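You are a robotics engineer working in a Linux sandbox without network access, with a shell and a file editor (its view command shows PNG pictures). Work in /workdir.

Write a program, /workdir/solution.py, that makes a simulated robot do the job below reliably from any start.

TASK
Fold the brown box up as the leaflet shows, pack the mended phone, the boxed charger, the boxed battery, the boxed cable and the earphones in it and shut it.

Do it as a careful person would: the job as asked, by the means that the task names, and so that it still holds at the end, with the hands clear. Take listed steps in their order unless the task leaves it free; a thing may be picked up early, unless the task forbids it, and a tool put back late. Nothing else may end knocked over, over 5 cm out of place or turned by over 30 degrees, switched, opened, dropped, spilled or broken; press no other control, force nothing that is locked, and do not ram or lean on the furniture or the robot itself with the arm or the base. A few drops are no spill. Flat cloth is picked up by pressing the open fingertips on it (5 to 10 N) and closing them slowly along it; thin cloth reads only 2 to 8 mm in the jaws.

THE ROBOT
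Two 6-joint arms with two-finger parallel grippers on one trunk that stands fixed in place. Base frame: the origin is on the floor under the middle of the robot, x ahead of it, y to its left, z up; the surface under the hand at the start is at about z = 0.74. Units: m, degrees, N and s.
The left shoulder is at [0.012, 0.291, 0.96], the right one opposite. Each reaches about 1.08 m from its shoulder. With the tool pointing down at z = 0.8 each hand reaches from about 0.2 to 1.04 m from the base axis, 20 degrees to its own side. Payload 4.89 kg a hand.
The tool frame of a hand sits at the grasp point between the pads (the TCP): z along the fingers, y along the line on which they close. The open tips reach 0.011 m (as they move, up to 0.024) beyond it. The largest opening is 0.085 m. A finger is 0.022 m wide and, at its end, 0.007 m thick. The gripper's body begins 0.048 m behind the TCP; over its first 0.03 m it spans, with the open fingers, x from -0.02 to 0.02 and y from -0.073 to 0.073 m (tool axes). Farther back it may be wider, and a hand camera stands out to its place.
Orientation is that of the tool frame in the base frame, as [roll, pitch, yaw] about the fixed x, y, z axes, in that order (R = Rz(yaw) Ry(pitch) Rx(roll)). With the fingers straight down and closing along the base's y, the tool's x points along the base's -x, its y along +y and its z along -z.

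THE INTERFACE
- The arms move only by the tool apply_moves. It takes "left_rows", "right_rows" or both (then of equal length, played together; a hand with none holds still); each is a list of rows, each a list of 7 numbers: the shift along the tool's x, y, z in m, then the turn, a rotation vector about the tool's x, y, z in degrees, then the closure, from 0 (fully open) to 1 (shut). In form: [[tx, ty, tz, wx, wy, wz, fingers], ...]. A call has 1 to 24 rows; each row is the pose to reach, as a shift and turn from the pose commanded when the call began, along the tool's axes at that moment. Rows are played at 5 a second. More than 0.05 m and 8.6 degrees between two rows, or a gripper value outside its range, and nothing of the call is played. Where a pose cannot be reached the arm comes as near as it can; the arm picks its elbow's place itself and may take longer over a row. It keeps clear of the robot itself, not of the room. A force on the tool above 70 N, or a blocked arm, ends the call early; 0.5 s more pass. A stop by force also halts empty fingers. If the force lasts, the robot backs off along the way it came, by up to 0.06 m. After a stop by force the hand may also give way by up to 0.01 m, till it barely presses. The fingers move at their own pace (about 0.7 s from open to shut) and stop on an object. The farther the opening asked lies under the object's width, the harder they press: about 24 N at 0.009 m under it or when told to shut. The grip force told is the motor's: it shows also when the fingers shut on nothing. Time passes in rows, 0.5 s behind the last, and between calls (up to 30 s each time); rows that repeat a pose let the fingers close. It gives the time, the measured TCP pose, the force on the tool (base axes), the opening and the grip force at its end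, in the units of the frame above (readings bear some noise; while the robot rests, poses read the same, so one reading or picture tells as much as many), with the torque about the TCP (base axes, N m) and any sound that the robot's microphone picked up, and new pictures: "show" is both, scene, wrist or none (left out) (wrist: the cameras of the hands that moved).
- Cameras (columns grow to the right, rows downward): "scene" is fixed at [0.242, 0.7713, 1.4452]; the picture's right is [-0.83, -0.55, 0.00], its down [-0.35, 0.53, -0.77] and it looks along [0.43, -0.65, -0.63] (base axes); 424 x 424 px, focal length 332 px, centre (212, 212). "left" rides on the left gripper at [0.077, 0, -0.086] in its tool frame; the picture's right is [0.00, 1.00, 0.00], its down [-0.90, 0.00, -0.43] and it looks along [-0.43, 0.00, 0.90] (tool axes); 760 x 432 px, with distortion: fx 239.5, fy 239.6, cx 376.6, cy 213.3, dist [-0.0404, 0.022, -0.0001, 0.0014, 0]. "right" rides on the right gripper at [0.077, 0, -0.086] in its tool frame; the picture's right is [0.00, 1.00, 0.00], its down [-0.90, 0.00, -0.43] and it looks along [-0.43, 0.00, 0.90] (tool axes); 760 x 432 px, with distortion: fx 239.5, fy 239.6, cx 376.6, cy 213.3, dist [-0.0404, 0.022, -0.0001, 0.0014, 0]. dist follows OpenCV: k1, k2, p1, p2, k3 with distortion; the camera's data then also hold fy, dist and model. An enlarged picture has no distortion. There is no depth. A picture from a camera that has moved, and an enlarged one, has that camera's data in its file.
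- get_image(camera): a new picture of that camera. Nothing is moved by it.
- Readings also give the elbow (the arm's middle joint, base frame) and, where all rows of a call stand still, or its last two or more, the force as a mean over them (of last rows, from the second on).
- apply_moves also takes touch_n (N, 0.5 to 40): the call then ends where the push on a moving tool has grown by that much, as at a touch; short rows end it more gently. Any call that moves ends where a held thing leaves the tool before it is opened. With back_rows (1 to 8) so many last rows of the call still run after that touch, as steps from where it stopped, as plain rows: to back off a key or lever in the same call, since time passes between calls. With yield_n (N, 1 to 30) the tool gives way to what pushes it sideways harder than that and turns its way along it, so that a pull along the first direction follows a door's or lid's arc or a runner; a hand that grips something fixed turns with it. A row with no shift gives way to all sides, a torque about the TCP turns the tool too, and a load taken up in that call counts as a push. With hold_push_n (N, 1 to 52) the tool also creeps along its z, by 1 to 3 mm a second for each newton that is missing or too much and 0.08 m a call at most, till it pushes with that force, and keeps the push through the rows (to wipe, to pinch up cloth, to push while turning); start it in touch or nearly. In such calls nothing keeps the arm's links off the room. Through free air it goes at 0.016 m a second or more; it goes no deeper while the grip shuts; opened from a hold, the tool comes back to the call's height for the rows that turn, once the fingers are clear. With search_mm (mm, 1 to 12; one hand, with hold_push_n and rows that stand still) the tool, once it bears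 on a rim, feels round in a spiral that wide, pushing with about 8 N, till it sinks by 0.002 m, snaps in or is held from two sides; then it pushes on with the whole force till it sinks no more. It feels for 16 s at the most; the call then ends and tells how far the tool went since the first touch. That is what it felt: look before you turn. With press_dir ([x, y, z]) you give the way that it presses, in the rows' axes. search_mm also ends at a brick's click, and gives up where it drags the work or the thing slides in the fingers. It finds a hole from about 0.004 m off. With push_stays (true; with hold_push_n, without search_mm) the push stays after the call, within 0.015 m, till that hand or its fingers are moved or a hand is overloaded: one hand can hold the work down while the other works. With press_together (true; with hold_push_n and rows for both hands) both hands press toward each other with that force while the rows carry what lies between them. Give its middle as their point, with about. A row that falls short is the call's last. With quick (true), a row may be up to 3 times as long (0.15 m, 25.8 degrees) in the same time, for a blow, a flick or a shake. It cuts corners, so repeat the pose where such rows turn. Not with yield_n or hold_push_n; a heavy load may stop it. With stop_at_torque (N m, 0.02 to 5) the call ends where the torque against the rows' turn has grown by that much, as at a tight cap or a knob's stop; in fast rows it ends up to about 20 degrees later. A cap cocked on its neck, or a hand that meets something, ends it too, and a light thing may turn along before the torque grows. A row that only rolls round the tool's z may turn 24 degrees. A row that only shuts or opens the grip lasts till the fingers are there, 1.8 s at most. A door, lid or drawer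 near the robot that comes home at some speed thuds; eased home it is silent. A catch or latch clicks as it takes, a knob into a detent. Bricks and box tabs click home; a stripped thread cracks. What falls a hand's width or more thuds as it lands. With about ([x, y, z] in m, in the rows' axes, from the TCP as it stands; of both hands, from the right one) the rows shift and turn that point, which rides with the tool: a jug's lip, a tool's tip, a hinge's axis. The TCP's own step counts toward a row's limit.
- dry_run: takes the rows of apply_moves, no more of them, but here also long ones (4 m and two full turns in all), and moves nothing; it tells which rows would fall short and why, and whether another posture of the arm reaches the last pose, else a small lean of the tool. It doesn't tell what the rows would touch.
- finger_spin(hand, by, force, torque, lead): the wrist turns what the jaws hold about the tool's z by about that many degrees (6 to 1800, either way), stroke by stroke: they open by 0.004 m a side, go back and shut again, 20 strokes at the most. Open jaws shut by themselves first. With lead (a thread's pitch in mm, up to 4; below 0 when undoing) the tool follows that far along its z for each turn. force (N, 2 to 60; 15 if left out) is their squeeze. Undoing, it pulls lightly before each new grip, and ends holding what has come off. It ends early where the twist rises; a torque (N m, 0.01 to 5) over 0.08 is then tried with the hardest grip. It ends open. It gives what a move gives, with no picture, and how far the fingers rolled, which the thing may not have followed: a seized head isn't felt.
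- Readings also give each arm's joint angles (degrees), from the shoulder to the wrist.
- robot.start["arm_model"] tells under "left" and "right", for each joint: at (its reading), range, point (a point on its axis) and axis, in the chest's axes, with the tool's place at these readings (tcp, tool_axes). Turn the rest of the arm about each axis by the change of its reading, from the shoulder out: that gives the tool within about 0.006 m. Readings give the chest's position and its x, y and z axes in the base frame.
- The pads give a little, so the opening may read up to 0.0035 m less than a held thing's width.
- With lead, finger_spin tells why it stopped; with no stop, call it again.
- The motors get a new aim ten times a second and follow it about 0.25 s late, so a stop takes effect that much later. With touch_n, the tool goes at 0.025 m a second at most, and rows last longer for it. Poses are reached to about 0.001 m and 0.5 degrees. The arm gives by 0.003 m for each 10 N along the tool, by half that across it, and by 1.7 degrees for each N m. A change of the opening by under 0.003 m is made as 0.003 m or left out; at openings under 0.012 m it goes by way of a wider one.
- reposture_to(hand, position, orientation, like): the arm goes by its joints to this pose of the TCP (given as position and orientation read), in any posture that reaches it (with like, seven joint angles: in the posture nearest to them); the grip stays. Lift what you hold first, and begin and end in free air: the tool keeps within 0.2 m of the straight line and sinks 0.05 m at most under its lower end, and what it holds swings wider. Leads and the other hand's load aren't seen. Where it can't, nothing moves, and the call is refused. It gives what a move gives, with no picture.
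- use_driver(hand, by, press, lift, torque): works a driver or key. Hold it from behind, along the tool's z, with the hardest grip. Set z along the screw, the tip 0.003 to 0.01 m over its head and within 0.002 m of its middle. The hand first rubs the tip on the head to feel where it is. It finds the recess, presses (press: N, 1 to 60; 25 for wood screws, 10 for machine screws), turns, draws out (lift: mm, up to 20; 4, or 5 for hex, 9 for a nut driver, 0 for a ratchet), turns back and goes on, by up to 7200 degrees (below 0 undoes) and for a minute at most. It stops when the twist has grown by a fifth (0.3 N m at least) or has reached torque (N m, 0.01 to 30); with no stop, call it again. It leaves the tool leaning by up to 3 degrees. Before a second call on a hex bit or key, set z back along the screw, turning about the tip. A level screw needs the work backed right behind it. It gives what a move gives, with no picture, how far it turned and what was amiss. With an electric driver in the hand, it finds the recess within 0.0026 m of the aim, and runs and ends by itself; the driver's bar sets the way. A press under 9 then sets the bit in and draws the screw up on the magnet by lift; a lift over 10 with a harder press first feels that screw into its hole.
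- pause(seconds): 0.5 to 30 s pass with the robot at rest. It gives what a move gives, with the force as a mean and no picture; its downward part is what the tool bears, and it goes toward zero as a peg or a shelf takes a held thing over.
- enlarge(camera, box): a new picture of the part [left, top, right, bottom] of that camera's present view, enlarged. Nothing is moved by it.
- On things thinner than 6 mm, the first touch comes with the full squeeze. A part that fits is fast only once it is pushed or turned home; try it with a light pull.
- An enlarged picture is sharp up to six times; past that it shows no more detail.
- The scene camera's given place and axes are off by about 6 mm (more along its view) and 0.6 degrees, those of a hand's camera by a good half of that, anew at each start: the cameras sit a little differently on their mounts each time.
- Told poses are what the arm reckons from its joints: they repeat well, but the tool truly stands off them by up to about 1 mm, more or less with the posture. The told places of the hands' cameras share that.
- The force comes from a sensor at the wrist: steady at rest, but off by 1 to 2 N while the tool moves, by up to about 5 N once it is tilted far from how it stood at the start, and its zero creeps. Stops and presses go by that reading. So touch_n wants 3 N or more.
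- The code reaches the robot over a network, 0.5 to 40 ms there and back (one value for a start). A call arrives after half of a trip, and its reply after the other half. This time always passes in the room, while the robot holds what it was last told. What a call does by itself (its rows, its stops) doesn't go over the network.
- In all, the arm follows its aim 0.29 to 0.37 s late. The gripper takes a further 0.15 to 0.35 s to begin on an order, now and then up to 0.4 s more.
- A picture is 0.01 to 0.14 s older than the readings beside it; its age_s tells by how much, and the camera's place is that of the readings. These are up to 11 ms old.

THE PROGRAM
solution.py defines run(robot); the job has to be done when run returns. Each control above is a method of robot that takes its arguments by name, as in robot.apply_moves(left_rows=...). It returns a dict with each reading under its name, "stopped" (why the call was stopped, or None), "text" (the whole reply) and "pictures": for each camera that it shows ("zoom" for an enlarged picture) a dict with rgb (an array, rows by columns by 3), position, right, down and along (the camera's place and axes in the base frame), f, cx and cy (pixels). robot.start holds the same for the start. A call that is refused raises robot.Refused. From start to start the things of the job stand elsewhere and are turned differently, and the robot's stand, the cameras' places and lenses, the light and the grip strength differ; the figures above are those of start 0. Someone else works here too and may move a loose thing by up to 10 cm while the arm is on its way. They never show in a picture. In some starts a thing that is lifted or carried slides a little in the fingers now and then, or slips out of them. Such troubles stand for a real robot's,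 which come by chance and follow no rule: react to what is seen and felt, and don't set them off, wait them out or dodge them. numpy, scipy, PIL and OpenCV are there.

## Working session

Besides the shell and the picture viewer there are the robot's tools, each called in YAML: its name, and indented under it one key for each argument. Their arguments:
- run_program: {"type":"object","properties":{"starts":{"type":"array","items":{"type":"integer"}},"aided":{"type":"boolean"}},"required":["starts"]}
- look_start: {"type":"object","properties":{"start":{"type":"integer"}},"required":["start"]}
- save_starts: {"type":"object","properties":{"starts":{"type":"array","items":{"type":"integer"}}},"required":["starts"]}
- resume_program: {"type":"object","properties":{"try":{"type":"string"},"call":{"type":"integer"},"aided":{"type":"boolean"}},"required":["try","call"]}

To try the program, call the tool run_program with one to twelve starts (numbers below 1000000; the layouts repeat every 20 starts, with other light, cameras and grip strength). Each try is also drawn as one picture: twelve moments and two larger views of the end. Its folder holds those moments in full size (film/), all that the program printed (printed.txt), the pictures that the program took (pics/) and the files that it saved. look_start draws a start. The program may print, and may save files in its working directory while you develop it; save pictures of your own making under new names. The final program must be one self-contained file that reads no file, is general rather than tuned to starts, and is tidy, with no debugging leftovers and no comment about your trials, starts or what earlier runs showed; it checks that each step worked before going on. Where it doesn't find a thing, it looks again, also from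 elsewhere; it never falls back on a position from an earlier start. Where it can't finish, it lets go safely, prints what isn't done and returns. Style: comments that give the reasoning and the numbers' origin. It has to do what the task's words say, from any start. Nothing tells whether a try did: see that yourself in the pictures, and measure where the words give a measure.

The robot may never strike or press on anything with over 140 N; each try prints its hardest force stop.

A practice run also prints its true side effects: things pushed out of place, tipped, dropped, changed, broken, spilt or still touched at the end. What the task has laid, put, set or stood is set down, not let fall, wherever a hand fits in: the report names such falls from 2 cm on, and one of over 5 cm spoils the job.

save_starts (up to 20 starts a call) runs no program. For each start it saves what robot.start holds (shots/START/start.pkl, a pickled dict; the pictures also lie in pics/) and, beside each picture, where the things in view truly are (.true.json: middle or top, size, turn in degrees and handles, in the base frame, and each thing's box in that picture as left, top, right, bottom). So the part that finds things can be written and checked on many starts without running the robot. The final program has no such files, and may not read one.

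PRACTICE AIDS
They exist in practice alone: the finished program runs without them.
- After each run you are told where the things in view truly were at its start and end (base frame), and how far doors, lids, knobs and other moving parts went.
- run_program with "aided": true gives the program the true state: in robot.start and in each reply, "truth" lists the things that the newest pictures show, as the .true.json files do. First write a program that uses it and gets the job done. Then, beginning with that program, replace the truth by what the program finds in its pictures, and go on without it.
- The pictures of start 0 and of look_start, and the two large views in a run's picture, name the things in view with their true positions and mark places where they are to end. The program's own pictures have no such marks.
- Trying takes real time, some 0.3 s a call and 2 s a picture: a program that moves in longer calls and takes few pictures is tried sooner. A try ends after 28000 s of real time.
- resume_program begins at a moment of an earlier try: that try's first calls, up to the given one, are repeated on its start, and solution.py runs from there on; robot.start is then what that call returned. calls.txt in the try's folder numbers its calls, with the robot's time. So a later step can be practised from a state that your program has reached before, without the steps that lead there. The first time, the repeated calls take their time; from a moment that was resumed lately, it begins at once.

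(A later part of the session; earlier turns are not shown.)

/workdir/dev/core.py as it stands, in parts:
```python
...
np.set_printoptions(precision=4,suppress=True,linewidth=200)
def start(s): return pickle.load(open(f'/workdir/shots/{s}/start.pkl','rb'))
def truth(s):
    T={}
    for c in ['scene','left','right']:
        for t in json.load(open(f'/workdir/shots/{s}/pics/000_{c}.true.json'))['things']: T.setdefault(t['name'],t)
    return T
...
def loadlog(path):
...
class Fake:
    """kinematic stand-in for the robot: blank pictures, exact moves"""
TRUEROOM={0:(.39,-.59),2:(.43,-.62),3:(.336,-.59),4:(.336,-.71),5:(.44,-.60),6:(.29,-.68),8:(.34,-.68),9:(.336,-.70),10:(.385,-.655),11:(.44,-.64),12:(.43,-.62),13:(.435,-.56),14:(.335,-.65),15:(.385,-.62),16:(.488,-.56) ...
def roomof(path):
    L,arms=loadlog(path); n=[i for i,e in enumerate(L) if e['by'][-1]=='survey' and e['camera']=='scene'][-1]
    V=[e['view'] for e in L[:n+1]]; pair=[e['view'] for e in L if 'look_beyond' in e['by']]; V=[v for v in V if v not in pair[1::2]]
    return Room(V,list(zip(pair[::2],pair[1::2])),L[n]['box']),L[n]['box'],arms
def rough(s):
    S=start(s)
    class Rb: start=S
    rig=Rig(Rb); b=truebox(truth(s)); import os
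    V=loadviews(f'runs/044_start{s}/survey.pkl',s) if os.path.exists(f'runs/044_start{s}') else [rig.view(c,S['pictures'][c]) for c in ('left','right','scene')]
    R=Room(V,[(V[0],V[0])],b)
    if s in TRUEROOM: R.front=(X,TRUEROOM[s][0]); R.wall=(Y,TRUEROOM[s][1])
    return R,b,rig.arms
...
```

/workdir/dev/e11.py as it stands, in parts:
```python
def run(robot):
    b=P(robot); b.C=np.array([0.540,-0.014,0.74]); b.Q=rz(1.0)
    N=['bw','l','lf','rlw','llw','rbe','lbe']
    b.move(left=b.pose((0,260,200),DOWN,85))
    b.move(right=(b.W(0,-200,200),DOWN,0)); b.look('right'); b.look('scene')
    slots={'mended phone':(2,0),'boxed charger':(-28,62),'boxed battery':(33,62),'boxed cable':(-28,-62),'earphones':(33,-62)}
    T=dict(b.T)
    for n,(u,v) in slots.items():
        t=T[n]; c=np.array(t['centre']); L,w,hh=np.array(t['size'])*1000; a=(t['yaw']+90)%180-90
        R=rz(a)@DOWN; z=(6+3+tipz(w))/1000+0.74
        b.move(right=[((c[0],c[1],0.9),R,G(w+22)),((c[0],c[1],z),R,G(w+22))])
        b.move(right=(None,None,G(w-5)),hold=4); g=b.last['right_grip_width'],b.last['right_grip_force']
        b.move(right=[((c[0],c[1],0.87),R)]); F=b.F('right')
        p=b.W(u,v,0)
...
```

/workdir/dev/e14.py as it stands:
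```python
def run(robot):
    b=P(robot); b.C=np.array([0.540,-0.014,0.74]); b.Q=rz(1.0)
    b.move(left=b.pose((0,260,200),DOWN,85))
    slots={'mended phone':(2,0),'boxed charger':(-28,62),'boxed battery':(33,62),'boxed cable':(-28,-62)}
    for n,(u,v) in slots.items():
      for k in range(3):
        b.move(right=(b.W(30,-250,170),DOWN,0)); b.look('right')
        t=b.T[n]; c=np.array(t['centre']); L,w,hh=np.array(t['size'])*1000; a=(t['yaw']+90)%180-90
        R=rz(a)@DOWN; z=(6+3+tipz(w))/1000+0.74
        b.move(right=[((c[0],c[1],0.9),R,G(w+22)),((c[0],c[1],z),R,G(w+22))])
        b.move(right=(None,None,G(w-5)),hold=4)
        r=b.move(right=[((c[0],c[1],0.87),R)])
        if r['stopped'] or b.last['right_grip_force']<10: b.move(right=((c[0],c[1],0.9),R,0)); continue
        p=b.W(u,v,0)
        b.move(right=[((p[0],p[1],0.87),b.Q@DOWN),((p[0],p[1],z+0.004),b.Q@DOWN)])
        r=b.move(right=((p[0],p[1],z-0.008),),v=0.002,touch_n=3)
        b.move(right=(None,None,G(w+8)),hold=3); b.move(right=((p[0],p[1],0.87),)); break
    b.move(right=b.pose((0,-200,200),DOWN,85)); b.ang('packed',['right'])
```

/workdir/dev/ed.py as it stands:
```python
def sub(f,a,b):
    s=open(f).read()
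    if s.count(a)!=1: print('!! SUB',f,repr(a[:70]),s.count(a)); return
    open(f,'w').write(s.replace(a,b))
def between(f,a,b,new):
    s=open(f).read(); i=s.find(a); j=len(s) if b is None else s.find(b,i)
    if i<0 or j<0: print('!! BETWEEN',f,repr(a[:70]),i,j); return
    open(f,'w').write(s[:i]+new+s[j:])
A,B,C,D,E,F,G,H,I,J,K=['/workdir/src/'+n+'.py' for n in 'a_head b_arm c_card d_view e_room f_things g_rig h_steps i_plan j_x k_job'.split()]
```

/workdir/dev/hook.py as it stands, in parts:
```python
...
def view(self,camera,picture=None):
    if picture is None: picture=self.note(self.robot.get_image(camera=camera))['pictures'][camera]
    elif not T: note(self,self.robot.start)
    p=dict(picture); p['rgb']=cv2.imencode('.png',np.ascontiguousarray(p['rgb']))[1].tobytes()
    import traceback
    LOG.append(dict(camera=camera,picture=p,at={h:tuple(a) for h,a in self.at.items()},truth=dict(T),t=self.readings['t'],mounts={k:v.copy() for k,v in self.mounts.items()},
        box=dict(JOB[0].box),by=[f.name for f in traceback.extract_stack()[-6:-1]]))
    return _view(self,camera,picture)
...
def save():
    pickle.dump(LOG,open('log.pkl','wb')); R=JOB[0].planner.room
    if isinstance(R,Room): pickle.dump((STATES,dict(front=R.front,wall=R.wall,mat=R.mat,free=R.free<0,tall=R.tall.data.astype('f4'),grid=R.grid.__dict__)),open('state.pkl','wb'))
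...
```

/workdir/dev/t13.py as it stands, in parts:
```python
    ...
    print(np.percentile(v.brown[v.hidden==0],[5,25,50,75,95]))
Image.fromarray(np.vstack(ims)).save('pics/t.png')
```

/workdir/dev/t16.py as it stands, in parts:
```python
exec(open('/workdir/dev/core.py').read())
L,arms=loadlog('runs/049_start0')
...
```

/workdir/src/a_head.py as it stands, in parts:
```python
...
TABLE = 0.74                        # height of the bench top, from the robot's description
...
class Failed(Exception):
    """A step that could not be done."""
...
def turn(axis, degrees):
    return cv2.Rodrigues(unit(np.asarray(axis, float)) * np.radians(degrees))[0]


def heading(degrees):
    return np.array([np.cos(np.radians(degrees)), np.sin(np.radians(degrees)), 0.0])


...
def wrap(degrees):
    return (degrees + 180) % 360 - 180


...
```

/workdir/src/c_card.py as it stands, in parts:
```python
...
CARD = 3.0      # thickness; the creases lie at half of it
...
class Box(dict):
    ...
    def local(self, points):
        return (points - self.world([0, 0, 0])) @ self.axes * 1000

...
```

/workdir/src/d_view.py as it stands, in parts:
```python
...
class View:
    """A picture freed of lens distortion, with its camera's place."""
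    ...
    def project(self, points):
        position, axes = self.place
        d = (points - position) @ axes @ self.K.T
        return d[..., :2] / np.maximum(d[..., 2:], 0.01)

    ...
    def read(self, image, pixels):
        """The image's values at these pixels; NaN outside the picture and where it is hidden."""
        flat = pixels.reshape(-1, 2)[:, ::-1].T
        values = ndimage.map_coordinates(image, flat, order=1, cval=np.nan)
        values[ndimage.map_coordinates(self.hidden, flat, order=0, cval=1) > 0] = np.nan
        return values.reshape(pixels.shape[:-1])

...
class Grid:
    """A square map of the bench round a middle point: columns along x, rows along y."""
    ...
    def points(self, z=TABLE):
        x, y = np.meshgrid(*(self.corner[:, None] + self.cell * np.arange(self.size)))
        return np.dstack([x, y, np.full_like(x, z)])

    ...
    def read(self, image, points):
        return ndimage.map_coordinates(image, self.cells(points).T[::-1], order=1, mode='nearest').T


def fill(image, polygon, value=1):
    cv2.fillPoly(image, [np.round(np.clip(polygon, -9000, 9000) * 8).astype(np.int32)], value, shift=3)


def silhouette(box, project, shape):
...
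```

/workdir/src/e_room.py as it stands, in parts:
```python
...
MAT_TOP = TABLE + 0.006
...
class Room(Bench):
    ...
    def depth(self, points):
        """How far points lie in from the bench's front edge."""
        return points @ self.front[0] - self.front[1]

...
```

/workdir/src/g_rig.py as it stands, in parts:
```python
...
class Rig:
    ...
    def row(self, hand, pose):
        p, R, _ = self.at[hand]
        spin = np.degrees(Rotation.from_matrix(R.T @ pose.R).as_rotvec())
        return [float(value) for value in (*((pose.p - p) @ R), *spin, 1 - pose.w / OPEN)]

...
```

View /workdir/runs/042_start12/film.png

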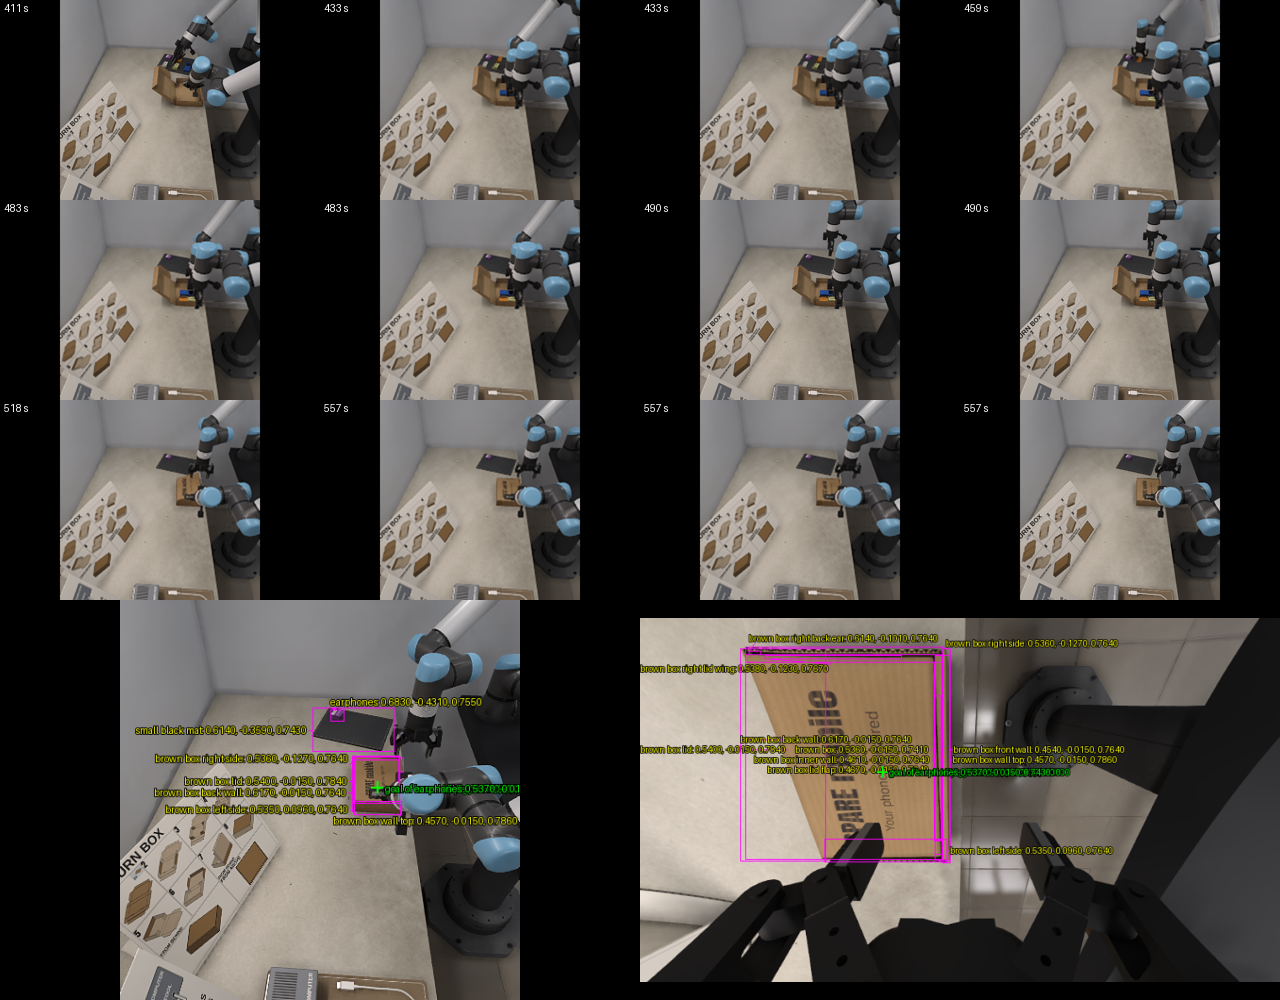

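```bash
cd /workdir; cat dev/core.py; ls shots | tr '\n' ' '; ls shots/0 shots/0/pics; cat > dev/t20.py <<'E'
exec(open('/workdir/dev/core.py').read())
import json,glob
NAMES=['mended phone','boxed charger','boxed battery','boxed cable','earphones']
tiles=[]
for s in sorted(map(int,os.listdir('shots'))):
    st=pickle.load(open(f'shots/{s}/start.pkl','rb')); best=None
    for cam in ('right','left','scene'):
        f=glob.glob(f'shots/{s}/**/*{cam}*.true.json',recursive=True)[0]; t=json.load(open(f)); t=t if isinstance(t,list) else t['things']
        it=[x for x in t if x['name'] in NAMES and 'box' in x]
        if it:
            area=sum((x['box'][2]-x['box'][0])*(x['box'][3]-x['box'][1]) for x in it)
            if best is None or area>best[0]: best=(area,cam,it)
    if not best: continue
    _,cam,it=best; b=np.array([x['box'] for x in it]); c=(b[:,:2].min(0)+b[:,2:].max(0))/2; r=max((b[:,2:].max(0)-b[:,:2].min(0)))/2+12
    im=Image.fromarray(st['pictures'][cam]['rgb']).crop([*(c-r),*(c+r)]).resize((250,250),Image.BICUBIC); im=np.array(im); cv2.putText(im,f'{s} {cam}',(3,15),0,0.5,(255,255,0),1); tiles.append(im)
    if s<3 or any(tuple(x['size']) not in {(0.104,0.043,0.016),(0.056,0.042,0.024),(0.056,0.04,0.016),(0.052,0.038,0.019),(0.044,0.04,0.019)} for x in it): print(s,[(x['name'],x['size']) for x in it])
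while len(tiles)%5: tiles.append(tiles[0]*0)
Image.fromarray(np.vstack([np.hstack(tiles[i:i+5]) for i in range(0,len(tiles),5)])).save('pics/t.png')
E
python3 dev/t20.py
```

```text
import glob,pickle,json,time,sys
from PIL import Image
for f in sorted(glob.glob('/workdir/src/[a-y]_*.py')): exec(compile(open(f).read(),f,'exec'))
np.set_printoptions(precision=4,suppress=True,linewidth=200)
def start(s): return pickle.load(open(f'/workdir/shots/{s}/start.pkl','rb'))
def truth(s):
    T={}
    for c in ['scene','left','right']:
        for t in json.load(open(f'/workdir/shots/{s}/pics/000_{c}.true.json'))['things']: T.setdefault(t['name'],t)
    return T
def truebox(T):
    b=T['brown box']; C=np.array(b['centre'][:2]); A=[];B=[]
    for n,t in T.items():
        k={'left side':(0,111.5),'right side':(0,-111.5),'front wall':(-81.5,0),'back wall':(81.5,0)}.get(n[10:])
        if k and 'pivot' in t: A.append(k); B.append(t['pivot'][:2])
    A=np.array(A+[(0,0)])/1000; B=np.array(B+[C]); a=A-A.mean(0); c=B-B.mean(0)
    th=np.degrees(np.arctan2((a[:,0]*c[:,1]-a[:,1]*c[:,0]).sum(),(a*c).sum())) if len(A)>2 else b['yaw']+90
    C=B.mean(0)-turn(Z,th)[:2,:2]@A.mean(0)
    box=Box.flat(C[0],C[1],th)
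    for n,t in T.items():
        k=n[10:].replace('lid wing','wing').replace('lid flap','flap')
        if 'now' in t and k in PANELS: box[k]=t['now']
    return box
def overlay(view,box,scale=1):
    im=view.rgb.copy(); im[view.hidden>0]//=2; im[...,2][view.hidden>0]+=60
    im=cv2.resize(im,None,fx=scale,fy=scale,interpolation=cv2.INTER_CUBIC)
    _,_,px,n=outline_points(view,box); off=find_edges(view,px,n,2)
    for p,o in zip(px,off): cv2.circle(im,tuple(np.round((p+.5)*scale-.5).astype(int)),1,(0,255,0) if abs(o)<1.2 else (255,0,0),-1)
    return im
def loadviews(path,s):
    D=pickle.load(open(path,'rb')); m={c:np.zeros(6) for c in('left','right','scene')}; S=start(s%20); arms={h:Arm(S,h) for h in HANDS}; V=[]
    for c,p,at in D:
        v=View(p,c,m)
        for h in HANDS:
            sh=slice(0,16) if h==c else slice(None); v.hide(arms[h].hull([Pose(*at[h])])[0][0][sh],Arm.RADII[sh])
        V.append(v)
    return V
def err(b,tb): return np.round([(b['x']-tb['x'])*1000,(b['y']-tb['y'])*1000,wrap(b['yaw']-tb['yaw'])],1)
def loadlog(path):
    L=pickle.load(open(path+'/log.pkl','rb')); s=int(path.split('start')[1].split('_')[0])%20; S=start(s); arms={h:Arm(S,h) for h in HANDS}
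    m={k:v.copy() for k,v in L[-1]['mounts'].items()}
    for e in L:
        p=dict(e['picture']); p['rgb']=cv2.imdecode(np.frombuffer(p['rgb'],np.uint8),-1); c=e['camera']; v=View(p,c,m)
        for h in HANDS:
            sh=slice(0,16) if h==c else slice(None); v.hide(arms[h].hull([Pose(*e['at'][h])])[0][0][sh],Arm.RADII[sh])
        e['view']=v; e['box']=Box(e['box'])
    return L,arms
class Fake:
    """kinematic stand-in for the robot: blank pictures, exact moves"""
TRUEROOM={0:(.39,-.59),2:(.43,-.62),3:(.336,-.59),4:(.336,-.71),5:(.44,-.60),6:(.29,-.68),8:(.34,-.68),9:(.336,-.70),10:(.385,-.655),11:(.44,-.64),12:(.43,-.62),13:(.435,-.56),14:(.335,-.65),15:(.385,-.62),16:(.488,-.56),17:(.39,-.62),18:(.488,-.59),19:(.34,-.55)}
def roomof(path):
    L,arms=loadlog(path); n=[i for i,e in enumerate(L) if e['by'][-1]=='survey' and e['camera']=='scene'][-1]
    V=[e['view'] for e in L[:n+1]]; pair=[e['view'] for e in L if 'look_beyond' in e['by']]; V=[v for v in V if v not in pair[1::2]]
    return Room(V,list(zip(pair[::2],pair[1::2])),L[n]['box']),L[n]['box'],arms
def rough(s):
    S=start(s)
    class Rb: start=S
    rig=Rig(Rb); b=truebox(truth(s)); import os
    V=loadviews(f'runs/044_start{s}/survey.pkl',s) if os.path.exists(f'runs/044_start{s}') else [rig.view(c,S['pictures'][c]) for c in ('left','right','scene')]
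    R=Room(V,[(V[0],V[0])],b)
    if s in TRUEROOM: R.front=(X,TRUEROOM[s][0]); R.wall=(Y,TRUEROOM[s][1])
    return R,b,rig.arms
def drawroom(R,V,boxes=(),scale=2):
    g=R.grid; im=np.dstack([R.agreed(np.array([v.from_above(v.rgb[...,k],g) for v in V]),0.5) for k in range(3)]).astype('u1')
    for n,d in (R.front,R.wall): im[abs(R.spots@n-d)<0.002]=(255,0,0)
    im[abs(R.free)<0.005]=(0,255,0)
    for p in R.tall.data[:-1]:
        c=np.round(g.cells(p)).astype(int)
        if (c>=0).all() and (c<g.size).all(): im[c[1],c[0]]=(255,0,255) if p[2]>TABLE+0.3 else (0,0,255)
    for b in boxes:
        for c in np.round(g.cells(b.rim())).astype(int): im[c[1],c[0]]=(255,255,0)
    return cv2.resize(np.ascontiguousarray(im.transpose(1,0,2)[::-1,::-1][90:370,40:430]),None,fx=scale,fy=scale,interpolation=cv2.INTER_NEAREST)
0 1 10 11 12 13 14 15 16 17 18 19 2 3 4 5 6 7 8 9 shots/0:
pics
start.pkl

shots/0/pics:
000_left.json
000_left.png
000_left.true.json
000_right.json
000_right.png
000_right.true.json
000_scene.json
000_scene.png
000_scene.true.jsonTraceback (most recent call last):
  File "/workdir/dev/t20.py", line 5, in <module>
    for s in sorted(map(int,os.listdir('shots'))):
                            ^^
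NameError: name 'os' is not defined. Did you forget to import 'os'?
```

View /workdir/pics/t.png

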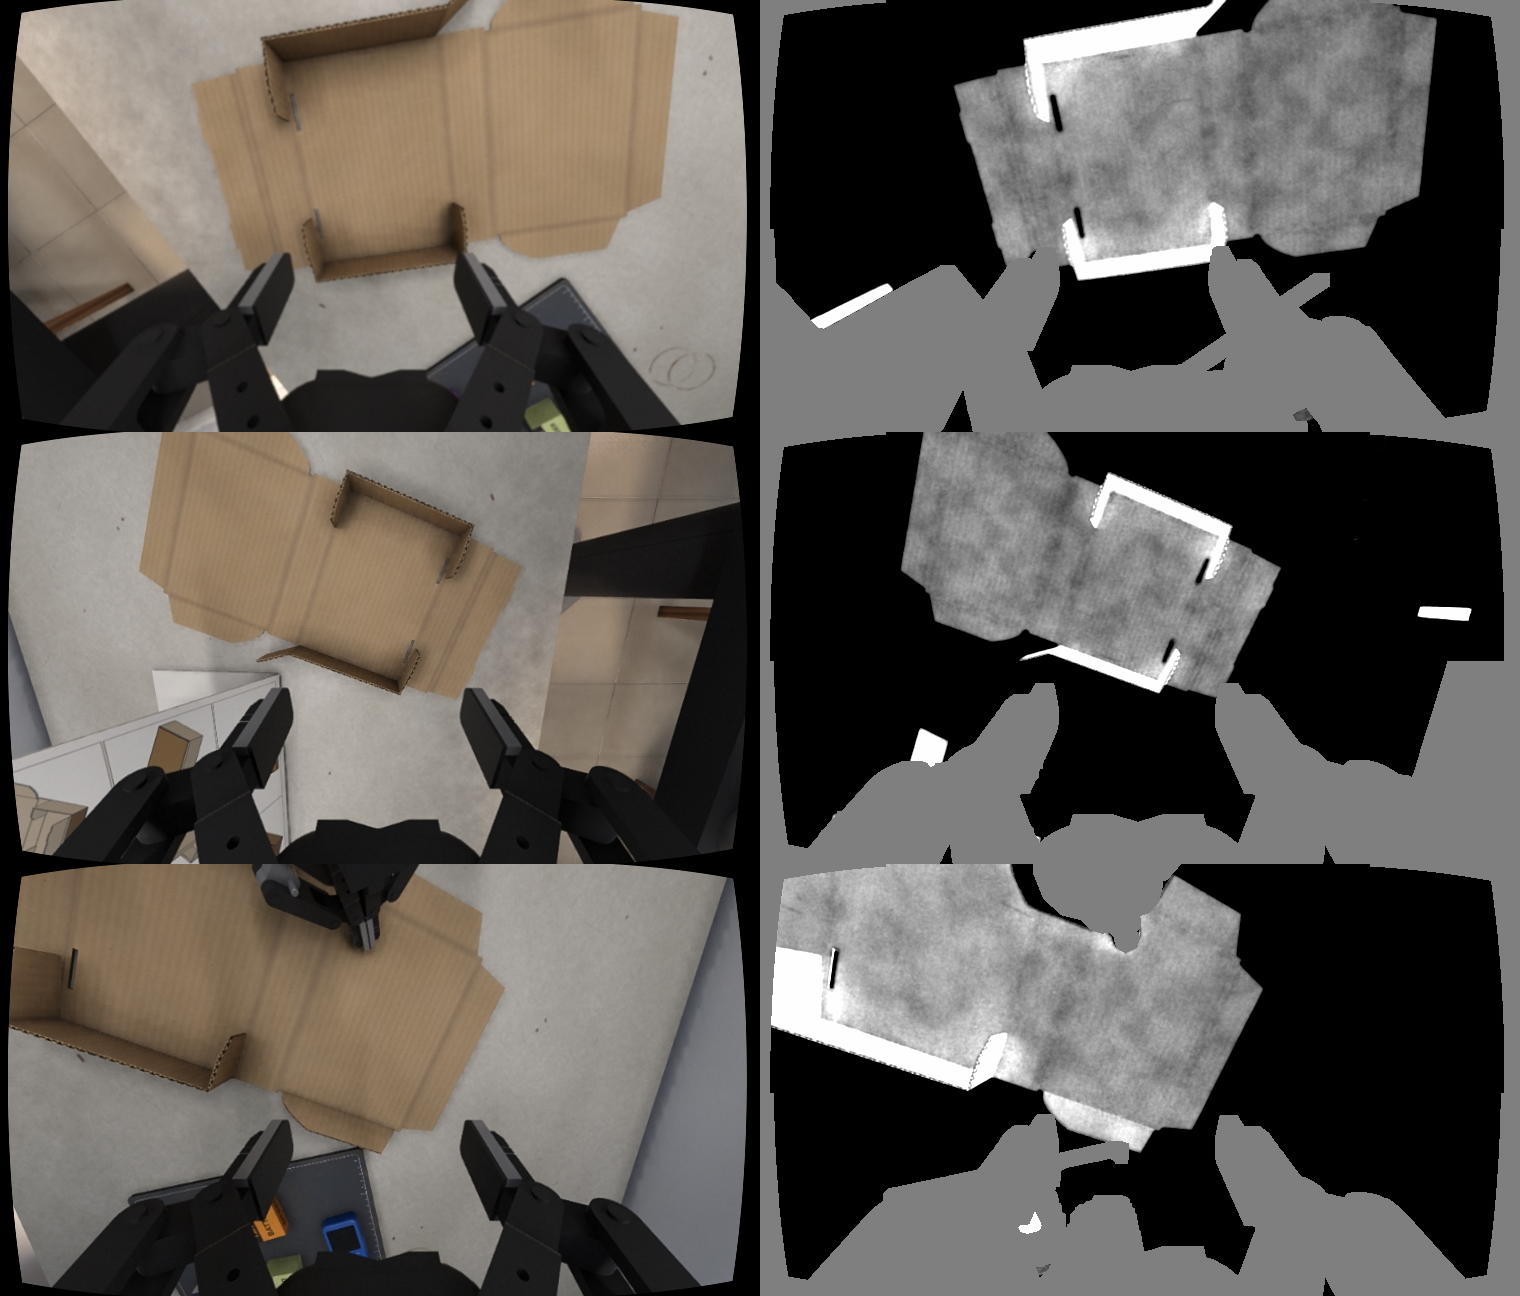

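```bash
cd /workdir; sed -i 's/^import glob,pickle/import os,glob,pickle/' dev/core.py; python3 dev/t20.py
```

```text
0 [('mended phone', [0.104, 0.043, 0.016]), ('boxed charger', [0.056, 0.042, 0.024]), ('boxed battery', [0.056, 0.04, 0.016]), ('boxed cable', [0.052, 0.038, 0.019]), ('earphones', [0.044, 0.04, 0.019])]
1 [('mended phone', [0.104, 0.043, 0.016]), ('boxed charger', [0.056, 0.042, 0.024]), ('earphones', [0.044, 0.04, 0.019])]
2 [('mended phone', [0.104, 0.043, 0.016]), ('boxed charger', [0.056, 0.042, 0.024]), ('boxed battery', [0.056, 0.04, 0.016]), ('boxed cable', [0.052, 0.038, 0.019]), ('earphones', [0.044, 0.04, 0.019])]
```

View /workdir/pics/t.png

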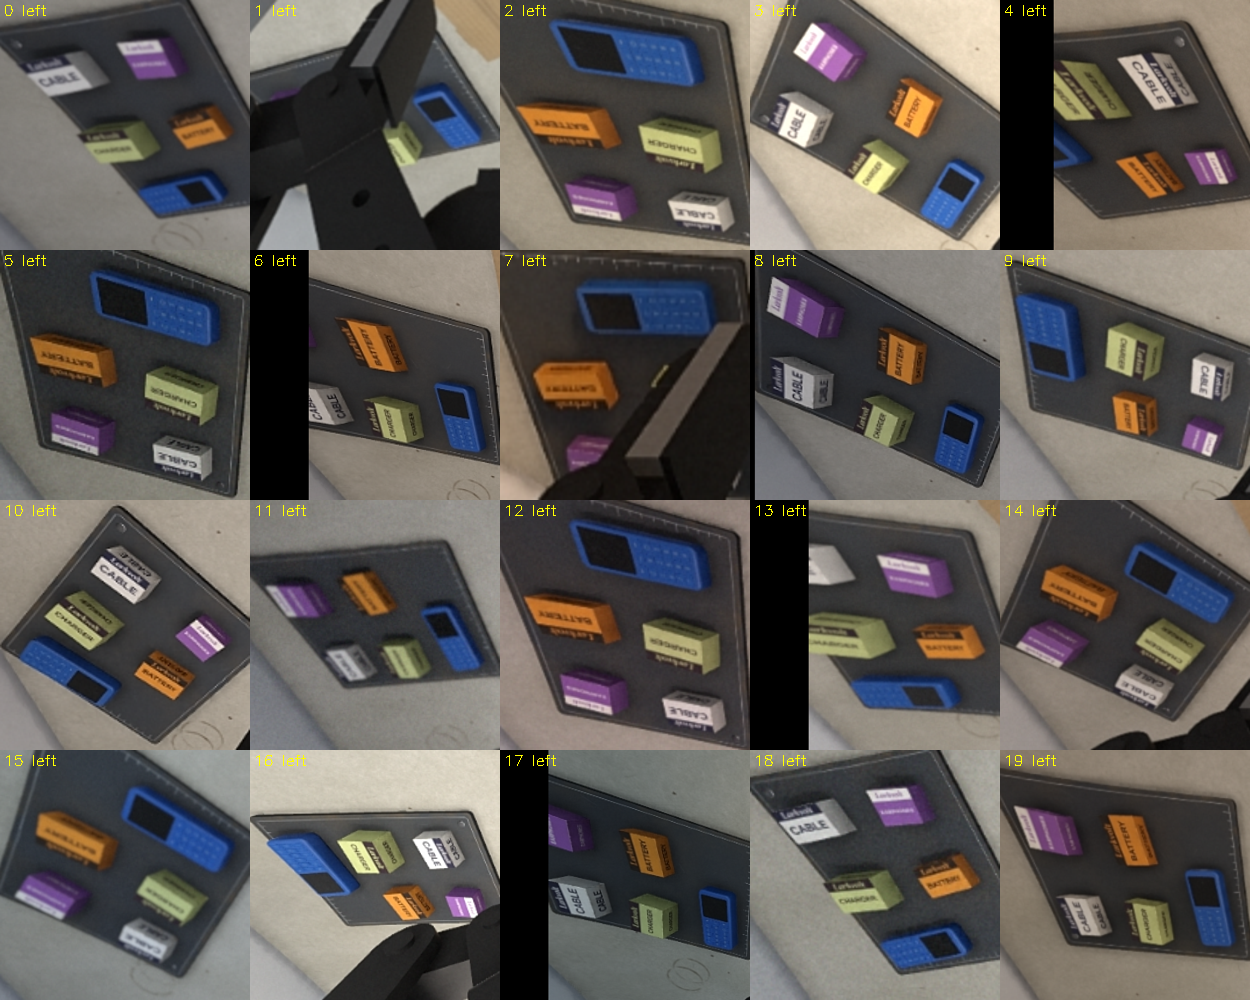

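```bash
cd /workdir; cat > dev/t21.py <<'E'
exec(open('/workdir/dev/core.py').read())
NAMES=['mended phone','boxed charger','boxed battery','boxed cable','earphones']
L,arms=loadlog('runs/061_start0'); L=[e for e in L if e['by'][-2:]==['run','look']]; rows=[]
for e in L:
    v=e['view']; row=[]
    for n in NAMES:
        t=e['truth'][n]; a,b=np.meshgrid(np.arange(-60,60,.5),np.arange(35,-35,-.5))
        P=np.array([*t['centre'][:2],t['foot_top_z'][1]])+np.dstack([a,b,0*a])@turn(Z,t['yaw']).T/1000
        im=cv2.remap(v.rgb,v.project(P).astype('f4'),None,cv2.INTER_CUBIC); l,w=np.array(t['size'][:2])*1000
        for sx in (-1,1):
            for sy in (-1,1): cv2.circle(im,(int(120+sx*l),int(70+sy*w)),2,(255,0,0),-1)
        row.append(im)
    rows.append(np.hstack(row))
im=np.vstack(rows); im=np.vstack([im,cv2.resize(np.hstack([e['view'].rgb for e in L]),(1200,341))]); Image.fromarray(im).save('pics/t.png')
# colours
S={n:[] for n in NAMES+['mat','stripe'+'c','stripeb','stripek']}
for s in range(20):
    st=start(s); T=truth(s); m={c:np.zeros(6) for c in('left','right','scene')}
    for cam in ('left','right'):
        v=View(st['pictures'][cam],cam,m); seen={x['name'] for x in json.load(open(f'shots/{s}/pics/000_{cam}.true.json'))['things']}
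        lg=np.log(v.rgb.astype('f4')+6); c=np.mean([T[n]['centre'] for n in NAMES if n in T],0)
        ring=np.array([[c[0],c[1],TABLE]+r*heading(a) for a in range(0,360,5) for r in (0.19,0.21)])
        val=np.array([v.read(lg[...,k],v.project(ring)) for k in range(3)]).T; val=val[np.isfinite(val[:,0])]
        if len(val)<20: continue
        white=np.median(val[val.sum(1)>=np.median(val.sum(1))],0)
        for n in NAMES:
            if n not in seen: continue
            t=T[n]; l,w=t['size'][:2]; a,b=np.meshgrid(np.linspace(-.35,.35,9)*l,np.linspace(-.35,.35,9)*w)
            P=np.array([*t['centre'][:2],t['foot_top_z'][1]])+np.dstack([a,b,0*a]).reshape(-1,3)@turn(Z,t['yaw']).T
            val=np.array([v.read(lg[...,k],v.project(P)) for k in range(3)]).T-white; val=val[np.isfinite(val[:,0])]
            if len(val)>60:
                key=val.sum(1) if n!='earphones' else -abs(val[:,2]-val[:,1]-5); val=val[np.argsort(key)[int(.55*len(val)):int(.9*len(val))]]; r,g,b=np.median(val,0); S[n].append([r-g,b-g,(r+g+b)/3])
for n in NAMES: a=np.array(S[n]); print(n,len(a),'rg,bg,light: med',np.median(a,0).round(2),'min',a.min(0).round(2),'max',a.max(0).round(2))
E
python3 dev/t21.py
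```

```text
mended phone 34 rg,bg,light: med [-0.55  0.63 -0.63] min [-0.71  0.49 -0.76] max [-0.29  0.74 -0.36]
boxed charger 32 rg,bg,light: med [-0.06 -0.25  0.01] min [-0.1  -0.31 -0.24] max [-0.03 -0.2   0.07]
boxed battery 33 rg,bg,light: med [ 0.37 -0.65 -0.34] min [ 0.28 -0.82 -0.56] max [ 0.42 -0.4  -0.17]
boxed cable 33 rg,bg,light: med [-0.02  0.06  0.16] min [-0.07  0.05 -0.06] max [-0.    0.1   0.28]
earphones 31 rg,bg,light: med [ 0.33  0.55 -0.27] min [ 0.18  0.31 -0.39] max [ 0.43  0.68 -0.06]
```

View /workdir/pics/t.png

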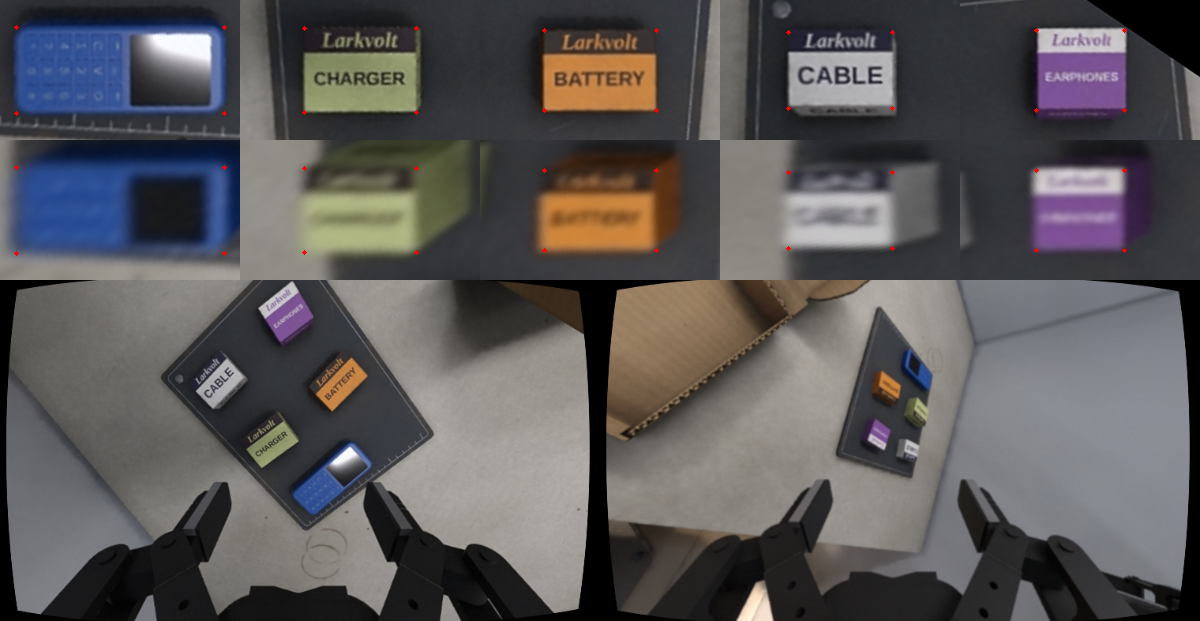

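```bash
cd /workdir; cat > src/f_things.py <<'E'
# ---------------------------------------------------------------------------------------------- seeing the things

# Colours are measured against the bare bench: log(red / green), log(blue / green), and the least and the most of
# log(brightness), which runs from shade to full light.
BENCH, ON_MAT, BROWN, SHADED = (0, 0, -0.7, 0.08), (-0.02, 0.05, -1.5, -0.7), (0.14, -0.2, -0.8, 0), (0.25, -0.4, -1.5, -0.4)
WHITE, DARK = (-0.02, 0.06, -0.4, 0.4), (0, 0.05, -1.6, -0.6)

# In the task's order: size (mm), colour, and the screen or brand stripe on top as its x and y spans and its colour.
Kind = namedtuple('Kind', 'size colour patch patch_colour')
KINDS = {
    'mended phone': Kind((104, 43, 16), (-0.55, 0.63, -1.2, -0.3), ((5, 45), (-17, 17)), DARK),
    'boxed charger': Kind((56, 42, 24), (-0.06, -0.26, -0.7, 0.2), ((-28, 28), (8.4, 21)), DARK),
    'boxed battery': Kind((56, 40, 16), (0.38, -0.68, -0.9, -0.1), ((-28, 28), (8, 20)), DARK),
    'boxed cable': Kind((52, 38, 19), WHITE, ((-26, 26), (7.6, 19)), DARK),
    'earphones': Kind((44, 40, 19), (0.33, 0.55, -1.0, 0.0), ((-22, 22), (8, 20)), WHITE),
}


class Thing(namedtuple('Thing', 'name foot yaw')):
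    """One of the things to pack: the middle of its underside and the heading of its length."""

    @property
    def size(self):
        return np.array(KINDS[self.name].size)

    @property
    def axes(self):
        return turn(Z, self.yaw)

    def world(self, points):
        return self.foot + np.asarray(points) @ self.axes.T / 1000

    def corners(self):
        return self.world(self.size * list(itertools.product((-0.5, 0.5), (-0.5, 0.5), (0, 1))))

    def distance(self, points):
        beyond = abs((points - self.foot) @ self.axes - Z * self.size / 2000) - self.size / 2000
        return np.linalg.norm(np.maximum(beyond, 0), axis=-1)

    def packed(self, box):
        """Whether it lies in the tray, clear of where the flap and the wings come down."""
        u, v, _ = box.local(self.corners()).T
        return u.min() > -63 and u.max() < 77 and abs(v).max() < 102


class Finder:
    """Finds the things in one picture, each by sliding its coloured outline over the picture as seen from above."""

    def __init__(self, view, box, room):
        self.view, self.box, self.room = view, box, room
        logs = np.log(cv2.GaussianBlur(view.rgb.astype(np.float32), (0, 0), 0.7) + 6)
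        card, mat = silhouette(box, view.project, view.light.shape), np.zeros(view.light.shape, np.uint8)
        fill(mat, view.project(room.mat + Z * (MAT_TOP - TABLE)))
        spots = room.spots[::2, ::2].reshape(-1, 3)
        spots = spots[(room.depth(spots) > 0.01) & (spots @ room.wall[0] > room.wall[1] + 0.01)]
        pixels = view.project(spots)
        bare = np.flatnonzero(view.read(card | mat, pixels) == 0) if len(pixels) else []
        bare = bare[np.argsort(np.linalg.norm(spots[bare] - view.place[0], axis=1))[:2500]]
        samples = np.array([view.read(logs[..., k], pixels[bare]) for k in range(3)]).T
        if len(samples) < 30:
            raise Failed('the picture shows no bench to judge colours by')
        red, green, blue = (logs - np.median(samples[samples.sum(1) >= np.median(samples.sum(1))], 0)).transpose(2, 0, 1)
        self.reading = red - green, blue - green, (red + green + blue) / 3
        # What lies behind a thing is known but for a few pixels, which helps with the white carton above all.
        self.ground = np.min([np.where(cv2.dilate(where.astype(np.uint8), np.ones((9, 9), np.uint8)), self.unlike(colour), 2.5)
                              for colour, where in ((BENCH, (card | mat) == 0), (ON_MAT, mat), (BROWN, card), (SHADED, card))], 0)

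    def unlike(self, colour):
        """Per pixel how far it is from a colour, in units of that colour's spread, up to 2.5."""
        red, blue, light = self.reading
        hue = np.hypot(red - colour[0], blue - colour[1]) / (0.08 + 0.16 * np.hypot(*colour[:2]))
        return np.minimum(np.hypot(hue, (light - np.clip(light, *colour[2:])) / 0.15), 2.5)

    def level(self, point):
        """The height of what a thing lies on there: tray, mat or bench."""
        if (abs(self.box.local(point)[:2]) < (82, 112)).all():
            return TABLE + CARD / 1000
        on_mat = cv2.pointPolygonTest(self.room.mat[:, :2].astype(np.float32), tuple(map(float, point[:2])), False) > 0
        return MAT_TOP if on_mat else TABLE

    def match(self, thing, signs, reach, cell, yaws):
        """The best place within reach (m), and how much of the outline agrees there, from -1 to 1."""
        kind, eye, top = KINDS[thing.name], self.view.place[0], thing.world(Z * thing.size)[2]
        half = thing.size[0] / 2000 + 0.025
        grid, stencil = Grid(thing.foot, reach + half, cell), Grid(thing.foot, half, cell)
        pixels = self.view.project(grid.points(top)).astype(np.float32)
        maps = [cv2.remap(sign, pixels, None, cv2.INTER_LINEAR) for sign in signs]
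        found = []
        for yaw in yaws:
            turned = thing._replace(yaw=yaw)
            corners = turned.corners()
            cells = stencil.cells(eye + (corners - eye) * (top - eye[2]) / (corners[:, 2:] - eye[2])).astype(np.float32)
            body, patch = np.zeros((2, stencil.size, stencil.size), np.float32)
            fill(body, cv2.convexHull(cells)[:, 0], 0.4)    # the shaded flanks count less than the top
            fill(body, cv2.convexHull(cells[1::2].copy())[:, 0])
            (x0, x1), (y0, y1) = kind.patch
            fill(patch, stencil.cells(turned.world([[x0, y0, 0], [x1, y0, 0], [x1, y1, 0], [x0, y1, 0]])))
            score = (cv2.matchTemplate(maps[0], body * (1 - patch), cv2.TM_CCORR)
                     + cv2.matchTemplate(maps[1], patch, cv2.TM_CCORR))
            _, best, _, place = cv2.minMaxLoc(score)
            foot = np.array([*(grid.corner + cell * (np.array(place) + stencil.size // 2)), 0])
            found.append((best, best / body.sum(), turned._replace(foot=foot + Z * self.level(foot))))
        return max(found, key=lambda entry: entry[0])[:0:-1]

    def find(self, name, near, reach):
        """The thing, if it shows within reach (m) of a point; else None."""
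        kind = KINDS[name]
        body, patch = self.unlike(kind.colour), self.unlike(kind.patch_colour)
        signs = [np.clip(self.ground - body, -1, 1).astype(np.float32),
                 np.clip(np.minimum(self.ground, body) - patch, -1, 1).astype(np.float32)]
        near = np.array([*near[:2], self.level(near)])
        thing, share = self.match(Thing(name, near, 0), signs, reach, 0.002, range(0, 360, 8))
        thing, share = self.match(thing, signs, 0.012, 0.001, thing.yaw + np.r_[-12:13:3, 168:193:3])
        thing, share = self.match(thing, signs, 0.003, 0.0005, thing.yaw + np.arange(-3, 3.1, 0.75))
        self.share = share
        return thing if share > 0.25 else None


E
cat > dev/t22.py <<'E'
exec(open('/workdir/dev/core.py').read())
def test(tag,v,box,room,T,seen):
    t0=time.time()
    try: F=Finder(v,box,room)
    except Failed as e: print(tag,e); return
    out=[]
    for n in KINDS:
        th=F.find(n,room.mat.mean(0),0.24)
        if th is None: out.append(f'-({F.share:.2f}{"!" if n in seen else ""})')
        elif n not in T: out.append(f'?({F.share:.2f})')
        else: out.append(f"{np.linalg.norm(th.foot[:2]-T[n]['centre'][:2])*1000:.1f}/{wrap(th.yaw-T[n]['yaw']):.0f}({F.share:.2f})")
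    print(tag,' '.join(f'{o:18s}' for o in out),f'{time.time()-t0:.1f}s')
if len(sys.argv)>1:
  for r in sys.argv[1:]:
    L,arms=loadlog(r); room=roomof(r)[0]
    for e in L:
        if e['by'][-2:] in (['run','look'],['survey','look']): test(r[5:]+e['camera'][0],e['view'],e['box'],room,e['truth'],KINDS)
else:
  for s in range(20):
    room,b,arms=rough(s); st=start(s); m={c:np.zeros(6) for c in('left','right','scene')}
    for cam in ('left',):
        seen={x['name'] for x in json.load(open(f'shots/{s}/pics/000_{cam}.true.json'))['things']}
        test(f'{s:2d}{cam[0]}',View(st['pictures'][cam],cam,m),b,room,truth(s),seen)
E
python3 dev/t22.py runs/061_start0 runs/056_start0; python3 dev/t22.py
```

```text
Traceback (most recent call last):
  File "/workdir/dev/t22.py", line 17, in <module>
    if e['by'][-2:] in (['run','look'],['survey','look']): test(r[5:]+e['camera'][0],e['view'],e['box'],room,e['truth'],KINDS)
                                                           ~~~~^^^^^^^^^^^^^^^^^^^^^^^^^^^^^^^^^^^^^^^^^^^^^^^^^^^^^^^^^^^^^^^
  File "/workdir/dev/t22.py", line 4, in test
    try: F=Finder(v,box,room)
           ~~~~~~^^^^^^^^^^^^
  File "/workdir/src/f_things.py", line 57, in __init__
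    bare = np.flatnonzero(view.read(card | mat, pixels) == 0) if len(pixels) else []
                          ~~~~~~~~~^^^^^^^^^^^^^^^^^^^^
  File "/workdir/src/d_view.py", line 58, in read
    values[ndimage.map_coordinates(self.hidden, flat, order=0, cval=1) > 0] = np.nan
    ~~~~~~^^^^^^^^^^^^^^^^^^^^^^^^^^^^^^^^^^^^^^^^^^^^^^^^^^^^^^^^^^^^^^^^^
ValueError: cannot convert float NaN to integer
Traceback (most recent call last):
  File "/workdir/dev/t22.py", line 23, in <module>
    test(f'{s:2d}{cam[0]}',View(st['pictures'][cam],cam,m),b,room,truth(s),seen)
    ~~~~^^^^^^^^^^^^^^^^^^^^^^^^^^^^^^^^^^^^^^^^^^^^^^^^^^^^^^^^^^^^^^^^^^^^^^^^
  File "/workdir/dev/t22.py", line 4, in test
    try: F=Finder(v,box,room)
           ~~~~~~^^^^^^^^^^^^
  File "/workdir/src/f_things.py", line 57, in __init__
    bare = np.flatnonzero(view.read(card | mat, pixels) == 0) if len(pixels) else []
                          ~~~~~~~~~^^^^^^^^^^^^^^^^^^^^
  File "/workdir/src/d_view.py", line 58, in read
    values[ndimage.map_coordinates(self.hidden, flat, order=0, cval=1) > 0] = np.nan
    ~~~~~~^^^^^^^^^^^^^^^^^^^^^^^^^^^^^^^^^^^^^^^^^^^^^^^^^^^^^^^^^^^^^^^^^
ValueError: cannot convert float NaN to integer
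```

```bash
cd /workdir; python3 - <<'E'
exec(open('dev/ed.py').read())
sub(F,"bare = np.flatnonzero(view.read(card | mat, pixels) == 0) if len(pixels) else []","bare = np.flatnonzero(view.read((card | mat).astype(float), pixels) == 0)")
E
python3 dev/t22.py runs/061_start0 runs/056_start0; python3 dev/t22.py
```

```text
061_start0r 1.2/0(0.74)        4.6/2(0.68)        5.9/9(0.65)        311.6/15(0.66)     1.4/-1(0.96)       0.8s
061_start0r 0.4/1(0.63)        1.0/-1(0.64)       12.5/-179(0.66)    11.4/180(0.53)     1.8/-0(0.93)       0.8s
061_start0l 1.4/0(0.51)        13.6/178(0.56)     13.1/-179(0.65)    11.7/-180(0.51)    1.4/0(0.92)        0.8s
056_start0r 1.1/0(0.74)        4.8/2(0.68)        12.6/178(0.66)     313.0/15(0.66)     1.6/1(0.96)        0.8s
056_start0r 0.5/1(0.63)        1.0/-1(0.65)       12.8/-179(0.66)    11.4/180(0.54)     1.5/-0(0.93)       0.8s
056_start0l 1.4/0(0.52)        14.0/178(0.56)     13.0/-179(0.65)    11.4/-180(0.49)    1.6/2(0.92)        0.8s
 0l 5.5/1(0.59)        5.9/3(0.59)        12.3/178(0.62)     3.9/0(0.55)        1.9/1(0.93)        0.8s
 1l 3.6/1(0.61)        8.5/-11(0.74)      -(0.24!)           183.3/150(0.68)    -(0.13!)           0.8s
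 2l 10.9/-0(0.76)      10.6/2(0.69)       13.2/-2(0.65)      319.7/-112(0.68)   12.5/-1(0.93)      0.9s
 3l 3.0/-0(0.72)       5.7/0(0.70)        9.3/8(0.65)        149.4/9(0.67)      4.2/0(0.97)        0.8s
 4l 399.7/-28(0.28)    4.4/117(0.56)      11.9/177(0.68)     308.1/-40(0.65)    2.6/-2(0.96)       0.8s
 5l 10.8/2(0.71)       8.8/-2(0.68)       10.6/0(0.61)       238.4/-102(0.64)   12.0/0(0.84)       0.8s
 6l 4.4/0(0.72)        4.2/0(0.70)        7.2/1(0.64)        227.3/-19(0.64)    -(0.09!)           0.8s
 7l 3.7/1(0.65)        -(0.23!)           12.5/0(0.62)       286.2/10(0.67)     11.6/54(0.33)      0.8s
 8l 10.1/0(0.75)       13.7/-1(0.70)      12.6/-0(0.61)      186.1/1(0.64)      12.8/0(0.90)       0.8s
 9l 9.0/0(0.62)        7.1/2(0.66)        21.5/-177(0.63)    344.8/174(0.64)    7.8/3(0.95)        0.8s
10l 10.4/-3(0.57)      6.8/178(0.62)      6.2/-179(0.65)     240.9/104(0.61)    5.4/0(0.92)        0.8s
11l 3.7/-0(0.63)       7.6/2(0.68)        8.9/-3(0.64)       172.0/-40(0.66)    4.6/-2(0.88)       0.8s
12l 4.0/0(0.74)        4.0/-1(0.70)       4.8/-2(0.65)       286.0/-108(0.65)   4.4/0(0.93)        0.8s
13l 10.6/-1(0.58)      10.3/68(0.59)      10.6/180(0.65)     329.5/64(0.64)     6.6/-1(0.95)       0.8s
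14l 4.9/0(0.73)        9.7/-1(0.73)       11.8/-4(0.68)      237.7/85(0.61)     8.5/-1(0.89)       0.8s
15l 3.0/0(0.64)        5.1/-1(0.62)       6.5/-4(0.59)       273.6/-77(0.76)    4.7/-0(0.80)       0.8s
16l 20.2/-2(0.58)      30.7/179(0.66)     31.1/-179(0.64)    25.0/179(0.60)     14.7/-2(0.93)      0.8s
17l 3.7/-1(0.63)       4.5/1(0.62)        4.5/-1(0.58)       376.3/-9(0.71)     6.3/-8(0.47)       0.8s
18l 13.0/0(0.67)       11.8/1(0.62)       19.6/178(0.65)     209.7/44(0.64)     7.5/0(0.94)        0.8s
19l 7.8/-0(0.70)       4.3/5(0.69)        4.6/8(0.66)        8.3/1(0.61)        10.9/-2(0.94)      0.8s
```

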